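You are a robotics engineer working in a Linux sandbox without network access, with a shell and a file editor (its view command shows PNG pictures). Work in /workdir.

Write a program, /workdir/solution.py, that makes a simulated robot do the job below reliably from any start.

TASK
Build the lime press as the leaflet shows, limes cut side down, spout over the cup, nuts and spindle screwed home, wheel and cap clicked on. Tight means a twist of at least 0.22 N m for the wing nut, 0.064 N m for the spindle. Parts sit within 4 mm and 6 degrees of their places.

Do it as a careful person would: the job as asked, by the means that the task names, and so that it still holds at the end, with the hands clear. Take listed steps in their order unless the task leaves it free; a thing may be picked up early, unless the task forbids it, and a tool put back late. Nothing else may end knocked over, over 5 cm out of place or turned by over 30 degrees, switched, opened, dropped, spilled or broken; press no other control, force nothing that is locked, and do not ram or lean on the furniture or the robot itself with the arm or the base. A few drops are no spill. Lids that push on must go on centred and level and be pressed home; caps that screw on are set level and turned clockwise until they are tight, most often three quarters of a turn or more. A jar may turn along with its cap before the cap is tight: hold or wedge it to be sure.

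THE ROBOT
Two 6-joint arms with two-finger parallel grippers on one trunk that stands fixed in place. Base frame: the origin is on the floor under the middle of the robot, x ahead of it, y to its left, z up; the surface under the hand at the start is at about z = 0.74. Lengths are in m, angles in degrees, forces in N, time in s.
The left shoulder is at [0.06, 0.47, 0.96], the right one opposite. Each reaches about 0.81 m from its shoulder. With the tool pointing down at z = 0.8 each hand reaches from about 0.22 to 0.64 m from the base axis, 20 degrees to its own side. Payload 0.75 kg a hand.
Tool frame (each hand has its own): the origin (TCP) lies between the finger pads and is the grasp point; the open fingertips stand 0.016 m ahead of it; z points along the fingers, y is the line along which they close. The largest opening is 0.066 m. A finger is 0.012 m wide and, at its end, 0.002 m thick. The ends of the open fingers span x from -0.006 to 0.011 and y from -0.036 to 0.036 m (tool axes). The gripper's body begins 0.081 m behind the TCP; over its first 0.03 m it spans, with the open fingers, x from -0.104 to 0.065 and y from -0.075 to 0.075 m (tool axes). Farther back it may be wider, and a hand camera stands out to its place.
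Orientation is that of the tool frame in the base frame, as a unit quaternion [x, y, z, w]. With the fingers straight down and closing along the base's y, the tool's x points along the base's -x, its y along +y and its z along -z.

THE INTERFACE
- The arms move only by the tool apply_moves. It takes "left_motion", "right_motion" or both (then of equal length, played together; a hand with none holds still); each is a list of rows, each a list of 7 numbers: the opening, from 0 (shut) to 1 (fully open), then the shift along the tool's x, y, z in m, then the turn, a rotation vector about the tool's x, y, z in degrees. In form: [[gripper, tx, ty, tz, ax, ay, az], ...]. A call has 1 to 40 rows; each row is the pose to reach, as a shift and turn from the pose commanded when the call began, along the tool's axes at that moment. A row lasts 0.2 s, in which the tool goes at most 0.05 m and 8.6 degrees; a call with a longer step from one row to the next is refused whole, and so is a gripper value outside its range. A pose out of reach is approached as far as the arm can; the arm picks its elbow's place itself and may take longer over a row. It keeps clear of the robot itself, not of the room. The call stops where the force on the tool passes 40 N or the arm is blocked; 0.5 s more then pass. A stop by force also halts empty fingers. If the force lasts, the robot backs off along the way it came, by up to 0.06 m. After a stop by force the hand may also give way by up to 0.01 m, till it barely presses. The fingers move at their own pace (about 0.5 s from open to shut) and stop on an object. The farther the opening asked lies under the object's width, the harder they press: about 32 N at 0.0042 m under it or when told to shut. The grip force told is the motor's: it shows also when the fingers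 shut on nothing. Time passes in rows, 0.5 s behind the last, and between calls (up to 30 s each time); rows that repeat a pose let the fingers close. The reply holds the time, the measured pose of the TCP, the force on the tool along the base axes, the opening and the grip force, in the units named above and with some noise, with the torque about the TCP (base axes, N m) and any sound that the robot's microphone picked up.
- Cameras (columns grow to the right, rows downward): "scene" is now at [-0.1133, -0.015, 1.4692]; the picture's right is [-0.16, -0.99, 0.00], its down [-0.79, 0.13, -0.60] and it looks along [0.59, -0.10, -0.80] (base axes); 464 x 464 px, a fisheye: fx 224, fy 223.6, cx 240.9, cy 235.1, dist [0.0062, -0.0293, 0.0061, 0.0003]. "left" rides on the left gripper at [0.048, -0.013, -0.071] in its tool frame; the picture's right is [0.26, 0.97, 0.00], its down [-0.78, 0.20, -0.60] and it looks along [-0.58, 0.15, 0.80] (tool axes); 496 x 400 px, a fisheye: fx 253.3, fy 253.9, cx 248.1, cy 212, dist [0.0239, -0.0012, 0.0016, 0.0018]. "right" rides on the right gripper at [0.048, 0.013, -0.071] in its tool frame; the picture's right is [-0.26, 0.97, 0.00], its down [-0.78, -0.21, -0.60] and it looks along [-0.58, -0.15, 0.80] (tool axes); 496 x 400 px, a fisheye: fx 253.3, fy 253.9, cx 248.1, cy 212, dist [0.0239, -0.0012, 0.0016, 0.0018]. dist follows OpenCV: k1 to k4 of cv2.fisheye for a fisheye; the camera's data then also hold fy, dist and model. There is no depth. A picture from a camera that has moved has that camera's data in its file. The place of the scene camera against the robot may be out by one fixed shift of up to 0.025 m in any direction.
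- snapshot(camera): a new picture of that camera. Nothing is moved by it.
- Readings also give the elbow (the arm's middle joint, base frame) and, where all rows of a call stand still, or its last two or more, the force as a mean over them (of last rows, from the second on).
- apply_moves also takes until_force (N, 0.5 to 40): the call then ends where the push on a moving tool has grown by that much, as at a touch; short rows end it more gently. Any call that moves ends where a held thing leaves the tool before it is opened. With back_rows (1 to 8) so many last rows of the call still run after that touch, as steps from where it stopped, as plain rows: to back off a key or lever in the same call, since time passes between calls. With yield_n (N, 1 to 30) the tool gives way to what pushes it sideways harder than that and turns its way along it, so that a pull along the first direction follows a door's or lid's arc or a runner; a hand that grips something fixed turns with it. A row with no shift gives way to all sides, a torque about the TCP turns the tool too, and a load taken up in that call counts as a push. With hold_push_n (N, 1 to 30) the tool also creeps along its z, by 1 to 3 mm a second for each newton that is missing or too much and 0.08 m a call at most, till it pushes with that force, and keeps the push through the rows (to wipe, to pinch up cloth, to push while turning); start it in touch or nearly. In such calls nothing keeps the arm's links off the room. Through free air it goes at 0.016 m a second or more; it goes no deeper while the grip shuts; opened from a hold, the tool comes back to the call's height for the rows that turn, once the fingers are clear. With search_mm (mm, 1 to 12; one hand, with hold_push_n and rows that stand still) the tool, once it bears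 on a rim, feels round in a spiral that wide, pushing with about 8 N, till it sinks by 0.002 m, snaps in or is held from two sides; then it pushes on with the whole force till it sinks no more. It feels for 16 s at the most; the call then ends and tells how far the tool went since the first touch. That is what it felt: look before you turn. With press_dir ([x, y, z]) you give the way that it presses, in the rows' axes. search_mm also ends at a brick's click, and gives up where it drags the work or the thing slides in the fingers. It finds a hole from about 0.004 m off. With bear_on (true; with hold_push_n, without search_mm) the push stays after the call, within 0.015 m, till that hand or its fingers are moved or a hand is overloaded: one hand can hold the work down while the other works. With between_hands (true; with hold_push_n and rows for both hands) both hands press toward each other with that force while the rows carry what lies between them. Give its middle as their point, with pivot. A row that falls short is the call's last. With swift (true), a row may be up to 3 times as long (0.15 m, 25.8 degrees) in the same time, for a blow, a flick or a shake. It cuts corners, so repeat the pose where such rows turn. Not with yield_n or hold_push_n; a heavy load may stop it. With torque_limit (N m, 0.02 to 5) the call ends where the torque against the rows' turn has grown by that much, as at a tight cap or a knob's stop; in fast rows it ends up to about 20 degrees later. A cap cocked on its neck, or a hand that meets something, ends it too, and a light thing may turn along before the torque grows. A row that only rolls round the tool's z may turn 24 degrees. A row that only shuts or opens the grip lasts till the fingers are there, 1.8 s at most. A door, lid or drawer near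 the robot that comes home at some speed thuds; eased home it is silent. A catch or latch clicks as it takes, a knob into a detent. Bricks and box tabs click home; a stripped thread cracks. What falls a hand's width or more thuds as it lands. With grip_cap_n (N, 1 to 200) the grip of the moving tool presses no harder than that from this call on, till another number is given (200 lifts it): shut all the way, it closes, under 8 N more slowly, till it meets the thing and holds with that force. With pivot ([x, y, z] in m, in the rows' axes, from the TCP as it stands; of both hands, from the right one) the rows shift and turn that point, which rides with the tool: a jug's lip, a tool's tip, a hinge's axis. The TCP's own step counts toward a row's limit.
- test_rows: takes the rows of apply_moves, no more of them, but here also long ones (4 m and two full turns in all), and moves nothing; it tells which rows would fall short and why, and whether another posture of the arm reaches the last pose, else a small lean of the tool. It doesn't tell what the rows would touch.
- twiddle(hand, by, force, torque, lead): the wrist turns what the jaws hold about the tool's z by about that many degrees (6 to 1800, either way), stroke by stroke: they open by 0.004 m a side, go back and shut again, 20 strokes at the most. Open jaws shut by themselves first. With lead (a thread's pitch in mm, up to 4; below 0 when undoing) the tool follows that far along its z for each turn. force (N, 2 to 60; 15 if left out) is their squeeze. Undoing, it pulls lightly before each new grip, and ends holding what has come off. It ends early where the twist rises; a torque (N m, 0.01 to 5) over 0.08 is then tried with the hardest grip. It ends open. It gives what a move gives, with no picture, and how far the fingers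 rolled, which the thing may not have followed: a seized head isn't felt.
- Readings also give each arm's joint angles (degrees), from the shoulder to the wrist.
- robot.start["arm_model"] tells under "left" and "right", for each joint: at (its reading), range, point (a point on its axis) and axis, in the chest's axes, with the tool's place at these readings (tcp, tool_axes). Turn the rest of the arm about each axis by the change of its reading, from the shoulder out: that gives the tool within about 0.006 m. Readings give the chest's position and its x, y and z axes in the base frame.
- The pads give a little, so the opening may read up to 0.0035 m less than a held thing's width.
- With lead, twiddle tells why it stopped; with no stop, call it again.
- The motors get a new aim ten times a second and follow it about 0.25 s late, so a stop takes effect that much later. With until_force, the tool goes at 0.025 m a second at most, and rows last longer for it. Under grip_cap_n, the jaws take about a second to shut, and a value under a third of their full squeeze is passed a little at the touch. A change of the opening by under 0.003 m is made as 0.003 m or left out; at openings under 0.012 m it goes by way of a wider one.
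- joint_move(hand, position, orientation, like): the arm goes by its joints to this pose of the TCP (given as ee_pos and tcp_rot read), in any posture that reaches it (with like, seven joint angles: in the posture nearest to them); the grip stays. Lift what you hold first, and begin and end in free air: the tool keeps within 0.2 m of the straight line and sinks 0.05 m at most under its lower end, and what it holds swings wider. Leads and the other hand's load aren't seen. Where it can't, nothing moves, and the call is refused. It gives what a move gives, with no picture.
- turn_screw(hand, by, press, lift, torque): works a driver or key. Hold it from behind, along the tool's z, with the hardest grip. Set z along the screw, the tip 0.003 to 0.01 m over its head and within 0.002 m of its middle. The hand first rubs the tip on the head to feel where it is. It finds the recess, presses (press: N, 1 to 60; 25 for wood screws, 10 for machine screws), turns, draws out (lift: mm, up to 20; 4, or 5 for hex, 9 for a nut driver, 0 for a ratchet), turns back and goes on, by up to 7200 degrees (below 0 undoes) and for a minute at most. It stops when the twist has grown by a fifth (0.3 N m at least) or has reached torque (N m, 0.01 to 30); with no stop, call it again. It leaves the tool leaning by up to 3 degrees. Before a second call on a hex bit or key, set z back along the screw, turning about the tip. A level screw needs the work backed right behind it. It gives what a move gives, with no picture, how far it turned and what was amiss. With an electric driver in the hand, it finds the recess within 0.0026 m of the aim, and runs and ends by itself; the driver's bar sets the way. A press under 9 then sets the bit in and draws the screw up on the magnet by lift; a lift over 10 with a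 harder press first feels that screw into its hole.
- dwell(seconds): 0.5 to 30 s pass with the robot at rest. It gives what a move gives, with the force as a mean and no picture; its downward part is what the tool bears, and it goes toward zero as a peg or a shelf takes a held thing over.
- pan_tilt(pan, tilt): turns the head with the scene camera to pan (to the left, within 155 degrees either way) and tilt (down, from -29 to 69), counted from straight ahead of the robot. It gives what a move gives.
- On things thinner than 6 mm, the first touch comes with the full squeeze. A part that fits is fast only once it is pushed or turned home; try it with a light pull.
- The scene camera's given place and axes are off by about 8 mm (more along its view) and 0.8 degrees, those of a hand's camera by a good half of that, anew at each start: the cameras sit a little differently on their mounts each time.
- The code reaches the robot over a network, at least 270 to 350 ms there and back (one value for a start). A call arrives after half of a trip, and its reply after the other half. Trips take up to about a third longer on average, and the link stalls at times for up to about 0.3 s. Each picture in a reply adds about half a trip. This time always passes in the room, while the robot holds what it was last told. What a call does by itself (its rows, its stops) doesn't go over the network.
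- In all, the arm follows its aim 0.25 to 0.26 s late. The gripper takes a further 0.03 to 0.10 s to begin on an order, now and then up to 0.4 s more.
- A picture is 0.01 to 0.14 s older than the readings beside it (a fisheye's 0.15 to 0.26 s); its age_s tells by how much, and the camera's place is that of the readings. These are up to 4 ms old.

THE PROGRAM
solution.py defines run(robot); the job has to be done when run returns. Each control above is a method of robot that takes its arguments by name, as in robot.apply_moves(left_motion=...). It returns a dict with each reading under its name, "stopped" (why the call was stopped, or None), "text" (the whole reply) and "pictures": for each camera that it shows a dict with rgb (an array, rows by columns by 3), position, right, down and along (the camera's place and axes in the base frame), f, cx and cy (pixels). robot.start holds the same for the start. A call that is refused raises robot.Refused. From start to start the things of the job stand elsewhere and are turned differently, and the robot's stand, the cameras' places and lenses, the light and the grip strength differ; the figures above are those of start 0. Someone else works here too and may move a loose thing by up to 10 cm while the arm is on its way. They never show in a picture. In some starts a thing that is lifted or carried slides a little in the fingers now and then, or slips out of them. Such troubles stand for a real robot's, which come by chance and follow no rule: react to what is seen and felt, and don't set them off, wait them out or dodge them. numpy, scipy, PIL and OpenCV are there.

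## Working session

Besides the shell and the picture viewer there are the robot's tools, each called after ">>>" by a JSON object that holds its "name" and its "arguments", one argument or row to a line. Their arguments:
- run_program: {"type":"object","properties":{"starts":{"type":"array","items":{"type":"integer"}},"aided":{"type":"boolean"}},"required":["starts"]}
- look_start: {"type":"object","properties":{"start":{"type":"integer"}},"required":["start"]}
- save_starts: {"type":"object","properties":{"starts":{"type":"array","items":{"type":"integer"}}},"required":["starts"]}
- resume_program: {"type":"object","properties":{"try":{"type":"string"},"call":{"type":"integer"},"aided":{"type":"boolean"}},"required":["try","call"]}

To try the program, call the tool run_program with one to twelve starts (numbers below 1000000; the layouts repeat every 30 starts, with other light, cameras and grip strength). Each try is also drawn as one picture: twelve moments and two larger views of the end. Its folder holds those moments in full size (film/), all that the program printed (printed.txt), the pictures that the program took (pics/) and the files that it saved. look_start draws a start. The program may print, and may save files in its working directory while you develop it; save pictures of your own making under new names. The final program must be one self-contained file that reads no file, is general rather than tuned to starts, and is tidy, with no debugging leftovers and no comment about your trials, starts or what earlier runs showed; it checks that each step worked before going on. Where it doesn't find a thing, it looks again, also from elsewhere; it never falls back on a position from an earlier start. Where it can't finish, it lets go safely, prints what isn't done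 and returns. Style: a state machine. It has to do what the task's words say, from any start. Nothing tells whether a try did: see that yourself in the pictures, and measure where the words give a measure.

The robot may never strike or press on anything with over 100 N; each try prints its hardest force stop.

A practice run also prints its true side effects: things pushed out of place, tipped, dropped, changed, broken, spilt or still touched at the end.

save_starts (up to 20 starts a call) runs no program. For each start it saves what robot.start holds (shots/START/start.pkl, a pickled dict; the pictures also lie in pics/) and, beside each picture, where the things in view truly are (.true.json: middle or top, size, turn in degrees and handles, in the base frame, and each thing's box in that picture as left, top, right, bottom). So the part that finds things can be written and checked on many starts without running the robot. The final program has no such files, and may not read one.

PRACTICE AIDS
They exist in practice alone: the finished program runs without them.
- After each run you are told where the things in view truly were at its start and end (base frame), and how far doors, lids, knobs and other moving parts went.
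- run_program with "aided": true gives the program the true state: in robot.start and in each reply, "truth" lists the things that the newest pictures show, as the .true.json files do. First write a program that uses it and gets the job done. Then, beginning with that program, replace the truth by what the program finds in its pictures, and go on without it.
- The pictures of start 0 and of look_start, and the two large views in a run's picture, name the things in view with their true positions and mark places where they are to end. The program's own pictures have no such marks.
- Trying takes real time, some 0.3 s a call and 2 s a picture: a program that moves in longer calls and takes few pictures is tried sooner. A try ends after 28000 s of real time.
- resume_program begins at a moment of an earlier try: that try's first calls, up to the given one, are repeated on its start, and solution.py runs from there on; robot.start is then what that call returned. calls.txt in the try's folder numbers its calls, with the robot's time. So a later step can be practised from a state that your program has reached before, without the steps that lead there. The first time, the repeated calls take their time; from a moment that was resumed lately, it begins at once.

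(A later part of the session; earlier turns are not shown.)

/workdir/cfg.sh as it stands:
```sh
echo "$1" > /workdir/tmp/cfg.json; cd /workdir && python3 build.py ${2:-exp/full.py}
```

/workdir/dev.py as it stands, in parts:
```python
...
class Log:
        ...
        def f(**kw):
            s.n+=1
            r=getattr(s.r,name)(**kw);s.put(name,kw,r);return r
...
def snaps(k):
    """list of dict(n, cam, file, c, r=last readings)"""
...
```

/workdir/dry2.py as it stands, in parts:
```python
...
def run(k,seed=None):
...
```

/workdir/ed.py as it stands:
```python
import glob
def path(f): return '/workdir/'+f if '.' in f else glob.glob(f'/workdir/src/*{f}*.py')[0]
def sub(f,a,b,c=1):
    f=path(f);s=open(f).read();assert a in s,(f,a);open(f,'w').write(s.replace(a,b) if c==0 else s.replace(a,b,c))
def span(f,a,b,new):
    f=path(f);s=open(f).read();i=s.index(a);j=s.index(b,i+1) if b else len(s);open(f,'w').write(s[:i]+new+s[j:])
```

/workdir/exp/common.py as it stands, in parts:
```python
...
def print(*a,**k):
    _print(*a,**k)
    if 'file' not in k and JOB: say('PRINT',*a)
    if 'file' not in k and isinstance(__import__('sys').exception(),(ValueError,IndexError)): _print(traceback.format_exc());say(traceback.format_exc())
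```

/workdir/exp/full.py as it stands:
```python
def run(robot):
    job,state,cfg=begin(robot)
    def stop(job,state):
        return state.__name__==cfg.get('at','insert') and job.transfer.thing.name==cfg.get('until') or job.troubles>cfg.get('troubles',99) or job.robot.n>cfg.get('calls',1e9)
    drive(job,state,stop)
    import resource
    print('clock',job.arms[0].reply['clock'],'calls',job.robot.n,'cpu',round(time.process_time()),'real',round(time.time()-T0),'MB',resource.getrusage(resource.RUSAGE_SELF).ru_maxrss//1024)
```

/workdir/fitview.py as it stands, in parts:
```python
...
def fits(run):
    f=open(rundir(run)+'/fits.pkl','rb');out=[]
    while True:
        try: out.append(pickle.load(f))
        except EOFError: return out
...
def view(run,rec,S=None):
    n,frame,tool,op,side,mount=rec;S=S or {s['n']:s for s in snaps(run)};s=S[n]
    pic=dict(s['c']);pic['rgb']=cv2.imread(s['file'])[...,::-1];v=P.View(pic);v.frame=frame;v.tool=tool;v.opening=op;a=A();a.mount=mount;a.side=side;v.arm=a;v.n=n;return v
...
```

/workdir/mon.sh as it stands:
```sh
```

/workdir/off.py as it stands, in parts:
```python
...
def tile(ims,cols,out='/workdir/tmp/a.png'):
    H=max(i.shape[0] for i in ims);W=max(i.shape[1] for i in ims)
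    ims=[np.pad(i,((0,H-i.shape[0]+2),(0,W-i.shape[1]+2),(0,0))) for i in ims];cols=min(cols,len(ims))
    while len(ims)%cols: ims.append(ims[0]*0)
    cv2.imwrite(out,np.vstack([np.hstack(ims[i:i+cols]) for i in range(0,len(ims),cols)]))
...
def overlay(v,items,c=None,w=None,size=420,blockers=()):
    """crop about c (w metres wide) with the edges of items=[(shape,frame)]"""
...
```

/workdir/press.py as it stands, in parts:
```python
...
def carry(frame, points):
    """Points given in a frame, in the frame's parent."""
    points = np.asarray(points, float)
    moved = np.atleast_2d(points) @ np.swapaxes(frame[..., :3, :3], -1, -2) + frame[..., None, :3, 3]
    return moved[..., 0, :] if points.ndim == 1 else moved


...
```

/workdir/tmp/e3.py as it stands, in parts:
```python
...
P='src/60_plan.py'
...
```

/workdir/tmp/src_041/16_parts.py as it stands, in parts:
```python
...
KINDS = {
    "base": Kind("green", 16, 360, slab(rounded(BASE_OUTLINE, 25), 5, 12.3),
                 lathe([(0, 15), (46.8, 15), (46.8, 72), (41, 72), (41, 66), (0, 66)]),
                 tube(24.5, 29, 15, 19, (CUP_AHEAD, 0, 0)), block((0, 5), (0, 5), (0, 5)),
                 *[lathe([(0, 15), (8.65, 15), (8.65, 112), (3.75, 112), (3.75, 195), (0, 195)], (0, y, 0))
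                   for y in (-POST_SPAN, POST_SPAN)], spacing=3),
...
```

```bash
cd /workdir; /usr/bin/time -v python3 dry2.py "[8]" 2>&1 | grep -E "Maximum res|^8" || python3 - <<'E'
import subprocess,resource
print(subprocess.run(['python3','dry2.py','[8]'],capture_output=True,text=True).stdout); print(resource.getrusage(resource.RUSAGE_CHILDREN).ru_maxrss//1024)
E
bash cfg.sh '{"troubles":14}'; nohup bash mon.sh >/dev/null 2>&1 &
```

```text
8: plateL strainerL nutL50 || [0.43 0.2 ] 150 nutR60 spindleL55 capR58!-1 34 74s

212
```

>>> {"name": "run_program", "arguments": {
  "starts": [31,32,34,35,36,37,39,40,41]
}}

```text
start 31: the program ran to its end; ended at 2611 s after 1137 calls; force stops 0; side effects: none; picture: runs/042_start31/film.png
truly, at the start (base frame, m): screw press base middle [0.436, -0.009, 0.837], turned -94.0 degrees; juice cup middle [0.253, -0.038, 0.76], turned -22.0 degrees; pip strainer middle [0.268, 0.084, 0.751], turned -160.0 degrees; juice pan middle [0.481, 0.216, 0.754], turned -91.0 degrees; slotted press ring middle [0.632, 0.4, 0.765], turned -65.0 degrees; brass sieve middle [0.393, 0.457, 0.752], turned 61.0 degrees; lime half middle [0.29, -0.527, 0.753], turned -19.0 degrees; lime half middle [0.244, -0.332, 0.757], turned 13.0 degrees; lime half middle [0.404, -0.497, 0.753], turned 62.0 degrees; press plate middle [0.291, 0.249, 0.759], turned -120.0 degrees; crossbar middle [0.384, -0.291, 0.75], turned -83.0 degrees; brass sleeve middle [0.584, -0.033, 0.765], turned 145.0 degrees; washer middle [0.497, -0.32, 0.757], turned -90.0 degrees; brass sleeve middle [0.576, -0.237, 0.773], turned -76.0 degrees; washer middle [0.497, -0.36, 0.757], turned -90.0 degrees; wing nut middle [0.444, -0.332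, 0.748], turned -83.0 degrees
truly, at the end (base frame, m): screw press base middle [0.401, 0.211, 0.837], turned -119.0 degrees; juice cup middle [0.34, 0.245, 0.774], turned 24.0 degrees; pip strainer middle [0.34, 0.242, 0.794], turned -151.0 degrees; juice pan middle [0.426, 0.197, 0.82], turned -120.0 degrees; slotted press ring middle [0.437, 0.19, 0.841], turned -94.0 degrees; press plate middle [0.437, 0.191, 0.865], turned -121.0 degrees; crossbar middle [0.438, 0.191, 0.912], turned -119.0 degrees; brass sleeve middle [0.483, 0.272, 0.877], turned -61.0 degrees; washer middle [0.483, 0.272, 0.919], turned -96.0 degrees; brass sleeve middle [0.392, 0.108, 0.877], turned -51.0 degrees; washer middle [0.392, 0.109, 0.919], turned -69.0 degrees; wing nut middle [0.391, 0.109, 0.932], turned -151.0 degrees; wing nut middle [0.484, 0.273, 0.932], turned 36.0 degrees; spindle middle [0.438, 0.191, 0.932], turned 3.0 degrees; hand wheel middle [0.438, 0.191, 0.958], turned 61.0 degrees; end cap middle [0.438, 0.191, 0.976], turned -73.0 degrees
pick: the pan isn't where it should be
pick: the nut isn't where it should be
pick: the right arm can't reach
pick: the nut isn't gripped
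pick: the nut isn't where it should be
the press is built
clock 2610.6 calls 1137 cpu 285 real 2136 MB 362

start 32: the program ran to its end; ended at 2698 s after 1192 calls; force stops 0; side effects: none; picture: runs/042_start32/film.png
truly, at the start (base frame, m): screw press base middle [0.52, 0.08, 0.837], turned -86.0 degrees; juice cup middle [0.308, 0.012, 0.76], turned -81.0 degrees; pip strainer middle [0.338, 0.208, 0.751], turned 26.0 degrees; juice pan middle [0.565, 0.305, 0.754], turned -91.0 degrees; slotted press ring middle [0.683, 0.474, 0.765], turned -68.0 degrees; brass sieve middle [0.427, 0.514, 0.752], turned 55.0 degrees; lime half middle [0.372, -0.39, 0.753], turned 163.0 degrees; lime half middle [0.386, -0.184, 0.761], turned -140.0 degrees; lime half middle [0.292, -0.324, 0.753], turned -98.0 degrees; press plate middle [0.382, 0.352, 0.759], turned -82.0 degrees; crossbar middle [0.48, -0.326, 0.75], turned 91.0 degrees; brass sleeve middle [0.464, -0.098, 0.765], turned -164.0 degrees; washer middle [0.547, -0.22, 0.757], turned -90.0 degrees; brass sleeve middle [0.613, -0.241, 0.773], turned -54.0 degrees; washer middle [0.547, -0.26, 0.757], turned -90.0 degrees; wing nut middle [0.342, -0.074, 0.748], turned 80.0 degrees
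truly, at the end (base frame, m): screw press base middle [0.372, 0.216, 0.837], turned -99.0 degrees; juice cup middle [0.304, 0.226, 0.774], turned -21.0 degrees; pip strainer middle [0.305, 0.225, 0.794], turned 68.0 degrees; juice pan middle [0.399, 0.212, 0.82], turned -97.0 degrees; slotted press ring middle [0.414, 0.21, 0.841], turned -48.0 degrees; brass sieve middle [0.412, 0.212, 0.828], turned 1.0 degrees; press plate middle [0.414, 0.211, 0.865], turned -105.0 degrees; crossbar middle [0.414, 0.21, 0.912], turned -98.0 degrees; brass sleeve middle [0.427, 0.303, 0.877], turned -122.0 degrees; washer middle [0.427, 0.303, 0.919], turned -20.0 degrees; brass sleeve middle [0.399, 0.116, 0.877], turned -69.0 degrees; washer middle [0.4, 0.117, 0.919], turned -5.0 degrees; wing nut middle [0.428, 0.302, 0.932], turned -110.0 degrees; wing nut middle [0.4, 0.116, 0.932], turned -107.0 degrees; spindle middle [0.414, 0.21, 0.932], turned -122.0 degrees; hand wheel middle [0.414, 0.21, 0.958], turned 154.0 degrees
drag: the right arm can't reach
insert: the cup doesn't go in
screw: the nut isn't gripped
pick: the spindle isn't where it should be
put_down: the spindle isn't where it should be
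the press is built
clock 2697.7 calls 1192 cpu 248 real 2247 MB 334

start 34: the program ran to its end; ended at 2506 s after 1041 calls; force stops 0; side effects: none; picture: runs/042_start34/film.png
truly, at the start (base frame, m): screw press base middle [0.478, -0.067, 0.837], turned 2.0 degrees; juice cup middle [0.39, -0.237, 0.76], turned -125.0 degrees; pip strainer middle [0.363, 0.095, 0.751], turned 96.0 degrees; juice pan middle [0.533, 0.16, 0.754], turned -98.0 degrees; slotted press ring middle [0.557, 0.347, 0.765], turned -176.0 degrees; brass sieve middle [0.393, 0.39, 0.752], turned -139.0 degrees; lime half middle [0.361, -0.573, 0.753], turned -97.0 degrees; lime half middle [0.662, -0.565, 0.753], turned 40.0 degrees; lime half middle [0.531, -0.572, 0.753], turned -114.0 degrees; press plate middle [0.36, 0.202, 0.759], turned -90.0 degrees; crossbar middle [0.485, -0.319, 0.75], turned -88.0 degrees; brass sleeve middle [0.43, -0.37, 0.765], turned 11.0 degrees; washer middle [0.547, -0.37, 0.757], turned -90.0 degrees; brass sleeve middle [0.637, -0.147, 0.765], turned -173.0 degrees; washer middle [0.547, -0.41, 0.757], turned -90.0 degrees; wing nut middle [0.447, -0.47, 0.748], turned 179.0 degrees
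truly, at the end (base frame, m): screw press base middle [0.408, 0.157, 0.837], turned 26.0 degrees; juice cup middle [0.438, 0.095, 0.774], turned -84.0 degrees; pip strainer middle [0.438, 0.095, 0.794], turned 93.0 degrees; juice pan middle [0.395, 0.183, 0.82], turned 25.0 degrees; slotted press ring middle [0.39, 0.196, 0.841], turned 162.0 degrees; press plate middle [0.39, 0.196, 0.865], turned -79.0 degrees; crossbar middle [0.389, 0.195, 0.912], turned 26.0 degrees; washer middle [0.304, 0.154, 0.919], turned -88.0 degrees; washer middle [0.474, 0.235, 0.919], turned -70.0 degrees; wing nut middle [0.474, 0.236, 0.932], turned -162.0 degrees; wing nut middle [0.305, 0.154, 0.932], turned 2.0 degrees; spindle middle [0.389, 0.195, 0.932], turned 32.0 degrees; hand wheel middle [0.389, 0.195, 0.958], turned 56.0 degrees; end cap middle [0.389, 0.195, 0.976], turned 84.0 degrees; small lime board middle [0.352, -0.385, 0.744], turned -90.0 degrees; parts board middle [0.578, -0.35, 0.757], turned -89.0 degrees
put_down: the spindle isn't where it should be
the press is built
clock 2506.2 calls 1041 cpu 251 real 2004 MB 315

start 35: the program ran to its end; ended at 1848 s after 789 calls; force stops 0; side effects: none; picture: runs/042_start35/film.png
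truly, at the start (base frame, m): screw press base middle [0.466, -0.014, 0.837], turned -95.0 degrees; juice cup middle [0.275, -0.081, 0.76], turned -150.0 degrees; pip strainer middle [0.266, 0.124, 0.751], turned 91.0 degrees; juice pan middle [0.475, 0.205, 0.754], turned -91.0 degrees; slotted press ring middle [0.482, 0.412, 0.765], turned 57.0 degrees; brass sieve middle [0.308, 0.411, 0.752], turned 53.0 degrees; lime half middle [0.263, 0.001, 0.753], turned 49.0 degrees; lime half middle [0.242, -0.444, 0.753], turned 110.0 degrees; lime half middle [0.291, -0.268, 0.761], turned -83.0 degrees; press plate middle [0.31, 0.252, 0.759], turned -90.0 degrees; crossbar middle [0.436, -0.282, 0.75], turned -90.0 degrees; washer middle [0.5, -0.321, 0.757], turned -91.0 degrees; brass sleeve middle [0.32, -0.186, 0.765], turned 22.0 degrees; washer middle [0.499, -0.361, 0.757], turned -91.0 degrees; wing nut middle [0.574, -0.355, 0.756], turned -91.0 degrees; wing nut middle [0.237, -0.291, 0.748], turned -118.0 degrees
truly, at the end (base frame, m): screw press base middle [0.397, 0.212, 0.837], turned -119.0 degrees; juice cup middle [0.336, 0.244, 0.774], turned -130.0 degrees; pip strainer middle [0.335, 0.244, 0.794], turned 98.0 degrees; juice pan middle [0.42, 0.198, 0.82], turned -118.0 degrees; slotted press ring middle [0.433, 0.192, 0.841], turned 9.0 degrees; brass sieve middle [0.433, 0.192, 0.828], turned -5.0 degrees; press plate middle [0.435, 0.192, 0.865], turned -104.0 degrees; crossbar middle [0.434, 0.192, 0.912], turned -119.0 degrees; washer middle [0.479, 0.274, 0.919], turned -62.0 degrees; brass sleeve middle [0.479, 0.273, 0.877], turned 38.0 degrees; wing nut middle [0.599, -0.359, 0.752], turned 178.0 degrees; wing nut middle [0.479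, 0.273, 0.932], turned 36.0 degrees; spindle middle [0.711, -0.321, 0.753], turned 54.0 degrees; hand wheel middle [0.421, -0.498, 0.748], turned -39.0 degrees; end cap middle [0.282, -0.507, 0.749], turned 58.0 degrees; small lime board middle [0.302, -0.335, 0.744], turned -90.0 degrees
insert: the plate has slipped out of the fingers
pick: the plate has slipped out of the fingers
pick: the nut isn't gripped
pick: the nut isn't where it should be
pick: the nut isn't gripped
pick: the nut isn't where it should be
pick: the nut isn't gripped
pick: the nut isn't where it should be
regrip: the left arm has no free way
regrip: the left arm has no free way
regrip: the left arm has no free way
regrip: the left arm has no free way
regrip: the left arm has no free way
not done: nut, spindle, wheel, cap
clock 1801.8 calls 789 cpu 248 real 1614 MB 317

start 36: the program ran to its end; ended at 2747 s after 1173 calls; force stops 0; side effects: none; picture: runs/042_start36/film.png
truly, at the start (base frame, m): screw press base middle [0.433, -0.01, 0.837], turned -90.0 degrees; juice cup middle [0.342, -0.195, 0.76], turned -6.0 degrees; pip strainer middle [0.267, 0.1, 0.751], turned 129.0 degrees; juice pan middle [0.466, 0.21, 0.754], turned -97.0 degrees; slotted press ring middle [0.667, 0.378, 0.765], turned 55.0 degrees; brass sieve middle [0.378, 0.426, 0.752], turned -61.0 degrees; lime half middle [0.6, -0.055, 0.753], turned 77.0 degrees; lime half middle [0.359, -0.264, 0.758], turned -4.0 degrees; lime half middle [0.345, -0.386, 0.759], turned 14.0 degrees; press plate middle [0.287, 0.224, 0.759], turned -13.0 degrees; crossbar middle [0.421, -0.325, 0.75], turned 87.0 degrees; brass sleeve middle [0.587, 0.062, 0.765], turned 83.0 degrees; washer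 middle [0.497, -0.32, 0.757], turned -90.0 degrees; brass sleeve middle [0.369, -0.532, 0.765], turned 54.0 degrees; washer middle [0.497, -0.36, 0.757], turned -90.0 degrees; wing nut middle [0.621, -0.389, 0.748], turned 64.0 degrees
truly, at the end (base frame, m): screw press base middle [0.406, 0.199, 0.837], turned -124.0 degrees; juice cup middle [0.349, 0.239, 0.774], turned 4.0 degrees; pip strainer middle [0.35, 0.24, 0.794], turned 110.0 degrees; juice pan middle [0.428, 0.184, 0.82], turned -125.0 degrees; slotted press ring middle [0.439, 0.176, 0.841], turned 49.0 degrees; brass sieve middle [0.439, 0.176, 0.828], turned 175.0 degrees; lime half middle [0.436, 0.146, 0.833], turned -8.0 degrees; press plate middle [0.44, 0.176, 0.865], turned -3.0 degrees; crossbar middle [0.44, 0.176, 0.912], turned 56.0 degrees; washer middle [0.493, 0.252, 0.919], turned -58.0 degrees; washer middle [0.387, 0.098, 0.919], turned 19.0 degrees; wing nut middle [0.387, 0.097, 0.932], turned 47.0 degrees; wing nut middle [0.494, 0.252, 0.932], turned 52.0 degrees; spindle middle [0.44, 0.176, 0.932], turned -105.0 degrees; hand wheel middle [0.44, 0.176, 0.958], turned -82.0 degrees; end cap middle [0.44, 0.176, 0.976], turned -120.0 degrees
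pick: the sieve has slipped out of the fingers
pick: the plate isn't where it should be
pick: the washer has slipped out of the fingers
pick: the nut isn't gripped
pick: the nut isn't gripped
pick: the nut isn't gripped
pick: the nut isn't where it should be
put_down: the nut has slipped out of the fingers
the press is built
clock 2746.8 calls 1173 cpu 297 real 2272 MB 317

start 37: the program ran to its end; ended at 2491 s after 1067 calls; force stops 0; side effects: none; picture: runs/042_start37/film.png
truly, at the start (base frame, m): screw press base middle [0.417, -0.012, 0.837], turned -86.0 degrees; juice cup middle [0.287, -0.199, 0.76], turned -75.0 degrees; pip strainer middle [0.245, 0.12, 0.751], turned 65.0 degrees; juice pan middle [0.513, 0.222, 0.754], turned -80.0 degrees; slotted press ring middle [0.712, 0.405, 0.765], turned -149.0 degrees; brass sieve middle [0.443, 0.45, 0.752], turned 45.0 degrees; lime half middle [0.257, -0.303, 0.761], turned -21.0 degrees; lime half middle [0.236, -0.111, 0.753], turned 172.0 degrees; lime half middle [0.282, -0.404, 0.761], turned -103.0 degrees; press plate middle [0.307, 0.256, 0.759], turned 1.0 degrees; crossbar middle [0.389, -0.297, 0.75], turned -91.0 degrees; brass sleeve middle [0.428, -0.17, 0.748], turned -87.0 degrees; washer middle [0.482, -0.316, 0.757], turned -93.0 degrees; brass sleeve middle [0.625, -0.19, 0.765], turned 10.0 degrees; washer middle [0.48, -0.356, 0.757], turned -93.0 degrees; wing nut middle [0.382, -0.494, 0.748], turned 171.0 degrees
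truly, at the end (base frame, m): screw press base middle [0.401, 0.207, 0.837], turned -110.0 degrees; juice cup middle [0.336, 0.23, 0.774], turned -36.0 degrees; pip strainer middle [0.336, 0.231, 0.794], turned -143.0 degrees; juice pan middle [0.427, 0.197, 0.82], turned -111.0 degrees; slotted press ring middle [0.441, 0.192, 0.841], turned -153.0 degrees; brass sieve middle [0.441, 0.19, 0.828], turned -21.0 degrees; press plate middle [0.441, 0.191, 0.865], turned 11.0 degrees; crossbar middle [0.441, 0.192, 0.912], turned -110.0 degrees; brass sleeve middle [0.473, 0.28, 0.877], turned 123.0 degrees; washer middle [0.473, 0.28, 0.919], turned -44.0 degrees; brass sleeve middle [0.408, 0.104, 0.877], turned 35.0 degrees; washer middle [0.408, 0.104, 0.919], turned -26.0 degrees; wing nut middle [0.408, 0.104, 0.932], turned -118.0 degrees; wing nut middle [0.473, 0.28, 0.932], turned -118.0 degrees; spindle middle [0.441, 0.192, 0.932], turned 134.0 degrees; hand wheel middle [0.441, 0.192, 0.958], turned 91.0 degrees
pick: the sleeve isn't where it should be
the press is built
clock 2490.3 calls 1067 cpu 257 real 2048 MB 327

start 39: the program ran to its end; ended at 2177 s after 943 calls; force stops 0; side effects: none; picture: runs/042_start39/film.png
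truly, at the start (base frame, m): screw press base middle [0.433, 0.04, 0.837], turned -90.0 degrees; juice cup middle [0.305, -0.127, 0.76], turned 175.0 degrees; pip strainer middle [0.274, 0.109, 0.751], turned 107.0 degrees; juice pan middle [0.539, 0.301, 0.754], turned 94.0 degrees; slotted press ring middle [0.52, 0.511, 0.765], turned 157.0 degrees; brass sieve middle [0.314, 0.459, 0.752], turned -64.0 degrees; lime half middle [0.332, -0.265, 0.761], turned 155.0 degrees; lime half middle [0.334, -0.402, 0.76], turned 4.0 degrees; lime half middle [0.269, -0.006, 0.753], turned 126.0 degrees; press plate middle [0.309, 0.289, 0.759], turned -168.0 degrees; crossbar middle [0.421, -0.214, 0.75], turned -91.0 degrees; brass sleeve middle [0.615, -0.12, 0.765], turned -63.0 degrees; washer middle [0.497, -0.27, 0.757], turned -90.0 degrees; brass sleeve middle [0.523, -0.438, 0.765], turned -127.0 degrees; wing nut middle [0.366, -0.183, 0.748], turned -176.0 degrees; wing nut middle [0.231, -0.14, 0.748], turned 78.0 degrees
truly, at the end (base frame, m): screw press base middle [0.321, 0.186, 0.837], turned -79.0 degrees; juice cup middle [0.252, 0.172, 0.774], turned -113.0 degrees; pip strainer middle [0.253, 0.172, 0.794], turned 61.0 degrees; juice pan middle [0.347, 0.192, 0.82], turned -80.0 degrees; slotted press ring middle [0.362, 0.195, 0.841], turned 112.0 degrees; brass sieve middle [0.363, 0.196, 0.828], turned -97.0 degrees; lime half middle [0.372, 0.223, 0.833], turned -132.0 degrees; press plate middle [0.363, 0.193, 0.865], turned -167.0 degrees; crossbar middle [0.363, 0.194, 0.912], turned -79.0 degrees; brass sleeve middle [0.344, 0.286, 0.877], turned -67.0 degrees; washer middle [0.345, 0.286, 0.919], turned -56.0 degrees; brass sleeve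 middle [0.381, 0.102, 0.877], turned -42.0 degrees; washer middle [0.38, 0.102, 0.919], turned -15.0 degrees; wing nut middle [0.381, 0.102, 0.932], turned -102.0 degrees; wing nut middle [0.345, 0.286, 0.932], turned 76.0 degrees; spindle middle [0.802, -0.229, 0.753], turned 95.0 degrees
pick: the plate isn't where it should be
pick: the nut isn't gripped
pick: the nut isn't where it should be
pick: the nut isn't gripped
pick: the nut isn't where it should be
pick: the nut isn't gripped
pick: the nut isn't where it should be
pick: the spindle has slipped out of the fingers
choose: the spindle can't be brought to its place as it seems to lie
choose: the spindle can't be brought to its place as it seems to lie
choose: the spindle can't be brought to its place as it seems to lie
choose: the spindle can't be brought to its place as it seems to lie
choose: the spindle can't be brought to its place as it seems to lie
choose: the spindle can't be brought to its place as it seems to lie
choose: the spindle can't be brought to its place as it seems to lie
clock 2066.5 calls 943 cpu 285 real 1891 MB 320

start 40: the program ran to its end; ended at 1899 s after 768 calls; force stops 0; side effects: none; picture: runs/042_start40/film.png
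truly, at the start (base frame, m): screw press base middle [0.439, 0.15, 0.837], turned -95.0 degrees; juice cup middle [0.264, 0.207, 0.76], turned 66.0 degrees; pip strainer middle [0.243, 0.314, 0.751], turned -83.0 degrees; juice pan middle [0.537, 0.39, 0.754], turned -90.0 degrees; slotted press ring middle [0.525, 0.551, 0.765], turned -3.0 degrees; brass sieve middle [0.313, 0.57, 0.752], turned -20.0 degrees; lime half middle [0.336, -0.074, 0.758], turned -42.0 degrees; lime half middle [0.231, -0.265, 0.753], turned -54.0 degrees; lime half middle [0.546, -0.343, 0.753], turned -147.0 degrees; press plate middle [0.365, 0.405, 0.759], turned -103.0 degrees; crossbar middle [0.41, -0.125, 0.75], turned -90.0 degrees; brass sleeve middle [0.315, -0.219, 0.773], turned -34.0 degrees; washer middle [0.514, -0.156, 0.757], turned -89.0 degrees; brass sleeve middle [0.453, -0.118, 0.765], turned 77.0 degrees; washer middle [0.514, -0.196, 0.757], turned -89.0 degrees; wing nut middle [0.594, -0.002, 0.756], turned 75.0 degrees
truly, at the end (base frame, m): screw press base middle [0.413, 0.215, 0.837], turned -121.0 degrees; juice cup middle [0.353, 0.25, 0.774], turned 80.0 degrees; pip strainer middle [0.354, 0.25, 0.794], turned -83.0 degrees; juice pan middle [0.437, 0.2, 0.82], turned -122.0 degrees; slotted press ring middle [0.449, 0.193, 0.841], turned -76.0 degrees; press plate middle [0.449, 0.193, 0.865], turned -118.0 degrees; crossbar middle [0.45, 0.193, 0.912], turned -121.0 degrees; wing nut middle [0.594, -0.002, 0.756], turned 75.0 degrees; spindle middle [0.459, -0.274, 0.754], turned -168.0 degrees; hand wheel middle [0.347, -0.338, 0.748], turned 11.0 degrees; parts board middle [0.541, -0.136, 0.757], turned -89.0 degrees; leaflet middle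 [0.754, 0.087, 0.873], turned -94.0 degrees; small lime board middle [0.302, -0.185, 0.744], turned -90.0 degrees
choose: the nut can't be brought to its place as it seems to lie
choose: the nut can't be brought to its place as it seems to lie
choose: the nut can't be brought to its place as it seems to lie
choose: the nut can't be brought to its place as it seems to lie
choose: the nut can't be brought to its place as it seems to lie
choose: the nut can't be brought to its place as it seems to lie
choose: the nut can't be brought to its place as it seems to lie
choose: the nut can't be brought to its place as it seems to lie
choose: the nut can't be brought to its place as it seems to lie
choose: the nut can't be brought to its place as it seems to lie
choose: the nut can't be brought to its place as it seems to lie
choose: the nut can't be brought to its place as it seems to lie
choose: the nut can't be brought to its place as it seems to lie
choose: the nut can't be brought to its place as it seems to lie
choose: the nut can't be brought to its place as it seems to lie
clock 1892.5 calls 768 cpu 239 real 1584 MB 326

start 41: the program ran to its end; ended at 2836 s after 1216 calls; force stops 0; side effects: none; picture: runs/042_start41/film.png
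truly, at the start (base frame, m): screw press base middle [0.412, 0.001, 0.837], turned -91.0 degrees; juice cup middle [0.325, -0.178, 0.76], turned 66.0 degrees; pip strainer middle [0.251, 0.12, 0.751], turned 172.0 degrees; juice pan middle [0.499, 0.215, 0.754], turned -95.0 degrees; slotted press ring middle [0.536, 0.496, 0.765], turned -106.0 degrees; brass sieve middle [0.39, 0.503, 0.752], turned -176.0 degrees; lime half middle [0.258, 0.04, 0.753], turned -175.0 degrees; lime half middle [0.253, -0.102, 0.753], turned 91.0 degrees; lime half middle [0.364, -0.492, 0.753], turned 77.0 degrees; press plate middle [0.307, 0.303, 0.759], turned 53.0 degrees; crossbar middle [0.432, -0.241, 0.75], turned -91.0 degrees; brass sleeve middle [0.726, -0.233, 0.765], turned 94.0 degrees; washer middle [0.497, -0.32, 0.757], turned -90.0 degrees; brass sleeve middle [0.426, -0.485, 0.765], turned -13.0 degrees; washer middle [0.497, -0.36, 0.757], turned -90.0 degrees; wing nut middle [0.382, -0.414, 0.748], turned -165.0 degrees
truly, at the end (base frame, m): screw press base middle [0.395, 0.202, 0.837], turned -130.0 degrees; juice cup middle [0.341, 0.245, 0.774], turned 117.0 degrees; pip strainer middle [0.341, 0.243, 0.794], turned -70.0 degrees; juice pan middle [0.416, 0.183, 0.82], turned -129.0 degrees; slotted press ring middle [0.427, 0.173, 0.841], turned -115.0 degrees; brass sieve middle [0.427, 0.174, 0.828], turned -169.0 degrees; press plate middle [0.426, 0.175, 0.865], turned 43.0 degrees; crossbar middle [0.426, 0.175, 0.912], turned 50.0 degrees; washer middle [0.487, 0.248, 0.919], turned -24.0 degrees; washer middle [0.367, 0.103, 0.919], turned -11.0 degrees; wing nut middle [0.367, 0.103, 0.932], turned 26.0 degrees; wing nut middle [0.487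, 0.247, 0.932], turned 22.0 degrees; spindle middle [0.426, 0.175, 0.932], turned 6.0 degrees; hand wheel middle [0.426, 0.175, 0.958], turned -166.0 degrees; end cap middle [0.426, 0.175, 0.976], turned -64.0 degrees; small lime board middle [0.302, -0.335, 0.744], turned -90.0 degrees
insert: the pan doesn't go in
pick: the nut isn't gripped
pick: the nut isn't where it should be
pick: the nut isn't gripped
pick: the nut isn't where it should be
pick: the right hand has met something
the press is built
clock 2835.8 calls 1216 cpu 290 real 2306 MB 340
```

```bash
cd /workdir; pkill -f mon.sh; sort -k2 -n tmp/mon.txt | tail -2; awk 'NR%30==0{print $1,$2,$3}' tmp/mon.txt
```

```text
13:33:29 2784 15.18 20 14 331 15 321 14 321 15 316 15 316 14 309 14 326 14 318 14 325
13:33:18 2787 15.40 20 14 329 15 320 14 321 15 314 15 316 14 309 14 326 14 318 14 325
13:33:59 2576 14.79
13:39:03 2420 2.30
13:44:04 2412 1.22
13:49:06 2333 1.96
13:54:08 2387 1.66
13:59:10 1960 1.00
14:04:11 1335 0.57
```

```bash
cd /workdir; grep -n "def rundir" -A3 dev.py; cat tr.py; for s in 31 32 34 35 36 37 39 40 41; do echo "== $s"; grep -E "STATE (pick|regrip)|PRINT" runs/042_start$s/trace.txt | grep -B1 PRINT | grep -v "^--" | awk '{$2="";print}' | sed 's/STATE //; s/PRINT//' | uniq -f1 | cut -c1-70 | paste -sd'|' ; done
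```

```text
86:def rundir(k):
87-    import glob
88-    return sorted(glob.glob(f'/workdir/runs/{k}*'))[0]
89-def snaps(k):
"""python3 tr.py RUN [lo hi] : trace summary or a range of calls"""
import sys,dev
L=open(dev.rundir(sys.argv[1])+'/trace.txt').read().split('\n')
if len(sys.argv)>2:
    lo,hi=int(sys.argv[2]),int(sys.argv[3]) if len(sys.argv)>3 else 1e9;n=0
    for l in L:
        if l[:1].isdigit(): n=int(l.split()[0])
        l=l.split("['stops so")[0]
        if lo<=n<=hi and l: print(' '.join(l.split())[:200])
else:
    out=''
    for l in L:
        l=l.split("['stops so")[0];w=l.split()
        if not w: continue
        if not l[:1].isdigit(): out+='\n'+l
        elif w[2]=='STATE':
            if w[3]=='pick': out+=f'\n{w[0]} '+' '.join(w[4:])
            elif w[3]!='choose': out+=f' |{w[0]} {w[3]}'
        elif w[2]=='NOTE': out+='\n   '+w[0]+' '+' '.join(w[3:]);continue
        elif w[2] in('CHECK','PRINT') or 'missing' in l: out+=' '+' '.join(w[2:])
        elif 'TOUCH' in l: out+='.'
        if "['" in l and 'missing' not in l: out+=' '+l[l.index("['"):][:70]
    print(out)
== 31
154  pick left pan seat w3 lean0|158   pick: the pan isn't where it should be|671  pick right nut stage w39 lean50|676   pick: the nut isn't where it should be|775  pick right nut stage w39 lean60|781   pick: the right arm can't reach|798  pick right nut stage w39 lean40|807   pick: the nut isn't gripped|809  pick right nut stage w39 lean50|813   pick: the nut isn't where it should be|1106  pick left cap seat w18 lean0|1137   the press is built|1137   clock 2610.6 calls 1137 cpu 285 real 2136 MB 362
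== 32
74  pick left strainer stage w55 lean0|104   drag: the right arm can't reach|134  pick left cup seat w50 lean0|230   insert: the cup doesn't go in|900  pick left nut seat w17 lean0|950   screw: the nut isn't gripped|995  pick left spindle stage w28 lean90|999   pick: the spindle isn't where it should be|1005  pick left spindle stage w9 lean90|1022   put_down: the spindle isn't where it should be|1164  pick left cap seat w18 lean0|1192   the press is built|1192   clock 2697.7 calls 1192 cpu 248 real 2247 MB 334
== 34
856  pick right spindle stage w28 lean90|873   put_down: the spindle isn't where it should be|1010  pick left cap seat w18 lean0|1041   the press is built|1041   clock 2506.2 calls 1041 cpu 251 real 2004 MB 315
== 35
330  pick left plate seat w23 lean0|340   insert: the plate has slipped out of the fingers|351  pick left plate seat w23 lean10|360   pick: the plate has slipped out of the fingers|646  pick right nut stage w39 lean40|658   pick: the nut isn't gripped|660  pick right nut stage w39 lean50|664   pick: the nut isn't where it should be|670  pick right nut stage w39 lean50|679   pick: the nut isn't gripped|681  pick right nut stage w39 lean60|685   pick: the nut isn't where it should be|768  pick right nut stage w39 lean90|777   pick: the nut isn't gripped|779  pick right nut stage w39 lean70|783   pick: the nut isn't where it should be|788  regrip left nut seat None|789   regrip: the left arm has no free way|789  regrip left nut seat None|789   regrip: the left arm has no free way|789  regrip left nut seat None|789   regrip: the left arm has no free way|789  regrip left nut seat None|789   regrip: the left arm has no free way|789  regrip left nut seat None|789   regrip: the left arm has no free way|789   not done: nut, spindle, wheel, cap|789   clock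 1801.8 calls 789 cpu 248 real 1614 MB 317
== 36
250  pick left sieve seat w11 lean0|259   pick: the sieve has slipped out of the fingers|428  pick left plate seat w23 lean0|432   pick: the plate isn't where it should be|603  pick right washer stage w21 lean0|614   pick: the washer has slipped out of the fingers|729  pick right nut stage w39 lean40|737   pick: the nut isn't gripped|739  pick right nut stage w39 lean50|747   pick: the nut isn't gripped|749  pick right nut stage w39 lean50|760   pick: the nut isn't gripped|762  pick right nut stage w39 lean60|766   pick: the nut isn't where it should be|859  pick right nut stage w39 lean90|870   put_down: the nut has slipped out of the fingers|1145  pick left cap seat w18 lean0|1173   the press is built|1173   clock 2746.8 calls 1173 cpu 297 real 2272 MB 317
== 37
416  pick right sleeve stage w18 lean60|422   pick: the sleeve isn't where it should be|1035  pick left cap seat w18 lean0|1067   the press is built|1067   clock 2490.3 calls 1067 cpu 257 real 2048 MB 327
== 39
347  pick left plate seat w23 lean0|351   pick: the plate isn't where it should be|636  pick right nut stage w39 lean50|646   pick: the nut isn't gripped|648  pick right nut stage w39 lean40|652   pick: the nut isn't where it should be|677  pick right nut stage w39 lean50|685   pick: the nut isn't gripped|687  pick right nut stage w39 lean60|691   pick: the nut isn't where it should be|773  pick right nut stage w39 lean40|782   pick: the nut isn't gripped|784  pick left nut stage w39 lean40|789   pick: the nut isn't where it should be|890  pick right spindle stage w28 lean90|906   pick: the spindle has slipped out of the fingers|913   choose: the spindle can't be brought to its place as it seems to|943   clock 2066.5 calls 943 cpu 285 real 1891 MB 320
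== 40
645  pick left washer seat w21 lean10|671   choose: the nut can't be brought to its place as it seems to lie|768   clock 1892.5 calls 768 cpu 239 real 1584 MB 326
== 41
163  pick left pan seat w3 lean10|255   insert: the pan doesn't go in|726  pick right nut stage w39 lean50|735   pick: the nut isn't gripped|737  pick right nut stage w39 lean50|741   pick: the nut isn't where it should be|752  pick right nut stage w39 lean90|760   pick: the nut isn't gripped|762  pick right nut stage w39 lean90|766   pick: the nut isn't where it should be|793  pick right nut stage w39 lean40|799   pick: the right hand has met something|1183  pick left cap seat w18 lean0|1216   the press is built|1216   clock 2835.8 calls 1216 cpu 290 real 2306 MB 340
```

```bash
cd /workdir; python3 - <<'E'
from ed import *
sub('dev.py',"    return sorted(glob.glob(f'/workdir/runs/{k}*'))[0]","    k=str(k).replace('.','_start')\n    return sorted(glob.glob(f'/workdir/runs/{k}')+glob.glob(f'/workdir/runs/{k}_*'))[0]")
E
cat > fv2.py <<'E'
"""python3 fv2.py name width size cols RUN:n,n,.. RUN:n.. : fitted overlays from several runs; n+'p' = plain"""
import sys,off,press as P,numpy as np,cv2,fitview as fv
from dev import snaps
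name,w,size,cols=sys.argv[1],float(sys.argv[2]),int(sys.argv[3]),int(sys.argv[4]);ims=[]
for arg in sys.argv[5:]:
    run,ns=arg.split(':');F=[f for f in fv.fits(run) if f['name']==name];S={s['n']:s for s in snaps(run)}
    for n in ns.split(','):
        plain=n.endswith('p');n=int(n.rstrip('p'))
        n=min({v[0] for f in F for v in f['views']},key=lambda k:abs(k-n))
        fs=[f for f in F if n in [v[0] for v in f['views']]];f=([f for f in fs if f['views'][-1][0]==n] or fs)[-1]
        v=fv.view(run,next(r for r in f['views'] if r[0]==n),S)
        im=off.overlay(v,[] if plain else [(P.KINDS[name],f['frame'])],P.carry(f['frame'],P.KINDS[name].middle),w,size=size)
        im=np.ascontiguousarray(im);cv2.putText(im,f"{run} {f['score']:.2f}",(60,12),0,0.45,(0,0,255),1);ims.append(im)
off.tile(ims,cols)
E
for a in "042.31 798 807" "042.35 646 658" "042.35 670 679" "042.36 729 737" "042.39 636 646" "042.41 726 735"; do echo == $a; python3 tr.py $a | grep -E "fit nut|TOUCH|open|STATE pick" | cut -c1-140; done; python3 fv2.py nut 0.09 380 4 042.31:803,811 042.35:651,662,675,683 042.36:734,742 042.39:641,650 042.41:731,739
```

```text
== 042.31 798 807
798 1856s/1591 fit nut [798] 0.35 [-0.1 -3.1 0.4] [-0.9 -0.2 1.4] 0.1s
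798 1856s/1597 STATE pick right nut stage w39 lean40
800 1869s/1602 fit nut [800] 0.39 [-0.2 0.1 -0.9] [4. 0. 6.6] 0.1s
802 1872s/1604 fit nut [800, 802] 0.41 [-0. 0.1 0.3] [2.5 0.5 1.2] 0.1s
806 1878s/1606 r 2 TOUCH [ 405.6 -272.9 753.7] err [ 3.8 -4.5 -4.9] [ 0.2 -0.4 -1.2] F [ -9.1 -11.4 17.3] op52.5
807 1880s/1607 r open 0.0 -> 8.3 sq33 moved [-0.2 -0.5 -0. ]
== 042.35 646 658
646 1478s/1320 fit nut [646] 0.35 [-0.2 2.7 -0.4] [ 0.7 -0.8 -2.6] 0.1s
646 1478s/1324 STATE pick right nut stage w39 lean40
648 1490s/1330 fit nut [648] 0.21 [-0.7 -1.2 -1. ] [-0.4 0. 0.3] 0.1s
650 1493s/1332 fit nut [648, 650] 0.22 [0.3 0.9 0.7] [-1.9 -0. 1.6] 0.1s
657 1504s/1337 r 3 TOUCH [319.3 -62.2 753.9] err [ 4.8 2. -2.5] [-0.3 0.3 0.3] F [-5.4 -3.8 11.2] op52.4
658 1505s/1338 r open 0.0 -> 8.8 sq33 moved [-0.5 2.3 -0.5]
== 042.35 670 679
670 1542s/1379 STATE pick right nut stage w39 lean50
673 1566s/1388 fit nut [673] 0.26 [-1.1 0.4 0. ] [-1.5 1.6 0.9] 0.1s
675 1569s/1390 fit nut [673, 675] 0.26 [ 0.4 -1.1 -0.3] [-0.1 0. 0.1] 0.1s
678 1574s/1392 r 2 TOUCH [302. -64.9 754.8] err [ 0.3 -0.3 0.4] [ 0.1 0.2 -0.1] F [-2.8 -2.9 4. ] op52.8
679 1576s/1393 r open 0.0 -> 2.8 sq34 moved [-0.2 0.4 -0.2]
== 042.36 729 737
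729 1690s/1477 fit nut [729] 0.43 [0.6 2.9 0.3] [-0. -0.7 0.5] 0.1s
729 1690s/1480 STATE pick right nut stage w39 lean40
731 1702s/1485 fit nut [731] 0.24 [-0.6 -0.5 -0.7] [ 1.1 -0. -0.9] 0.1s
733 1705s/1487 fit nut [731, 733] 0.26 [ 0.1 -0.2 0.3] [ 0.1 0. -0.1] 0.1s
736 1711s/1489 r 2 TOUCH [312.2 -55.1 753.6] err [ 2.6 3.1 -3. ] [-0.5 0.1 1.4] F [-4.5 -6.4 10.4] op52.5
737 1713s/1490 r open 0.0 -> 9.0 sq31 moved [ 0.2 0. -0.4]
== 042.39 636 646
636 1393s/1286 STATE pick right nut stage w39 lean50
639 1407s/1293 fit nut [639] 0.46 [0.7 0.1 0.7] [ 0.8 8.8 -0.9] 0.1s
641 1410s/1295 fit nut [639, 641] 0.41 [ 0.1 -0.1 -0. ] [-1.5 0.1 1.7] 0.1s
645 1417s/1299 r 2 TOUCH [ 236.9 -142.6 753.7] err [ 2.2 4.5 -5.5] [-0.5 -0.4 1.2] F [-4.6 -4.6 16.1] op52.5
646 1418s/1300 r open 0.0 -> 0.0 sq26 moved [-0.4 1.2 0.2]
== 042.41 726 735
726 1627s/1453 fit nut [726] 0.33 [0.2 2.3 0.2] [1.9 0.6 1.9] 0.0s
726 1627s/1455 STATE pick right nut stage w39 lean50
729 1640s/1461 fit nut [729] 0.24 [-0.2 -0.3 -0.1] [-1.3 0. -1.6] 0.1s
731 1643s/1463 fit nut [729, 731] 0.25 [ 0. -0. 0.1] [0.4 0. 0.5] 0.1s
734 1649s/1464 r 3 TOUCH [325. -35.5 759.8] err [-0.5 0.7 0.3] [-0.3 -0.2 -0.2] F [-0.3 0.6 2.8] op52.5
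735 1650s/1465 r open 0.0 -> 0.0 sq23 moved [ 1.2 -0.3 0.3]
```

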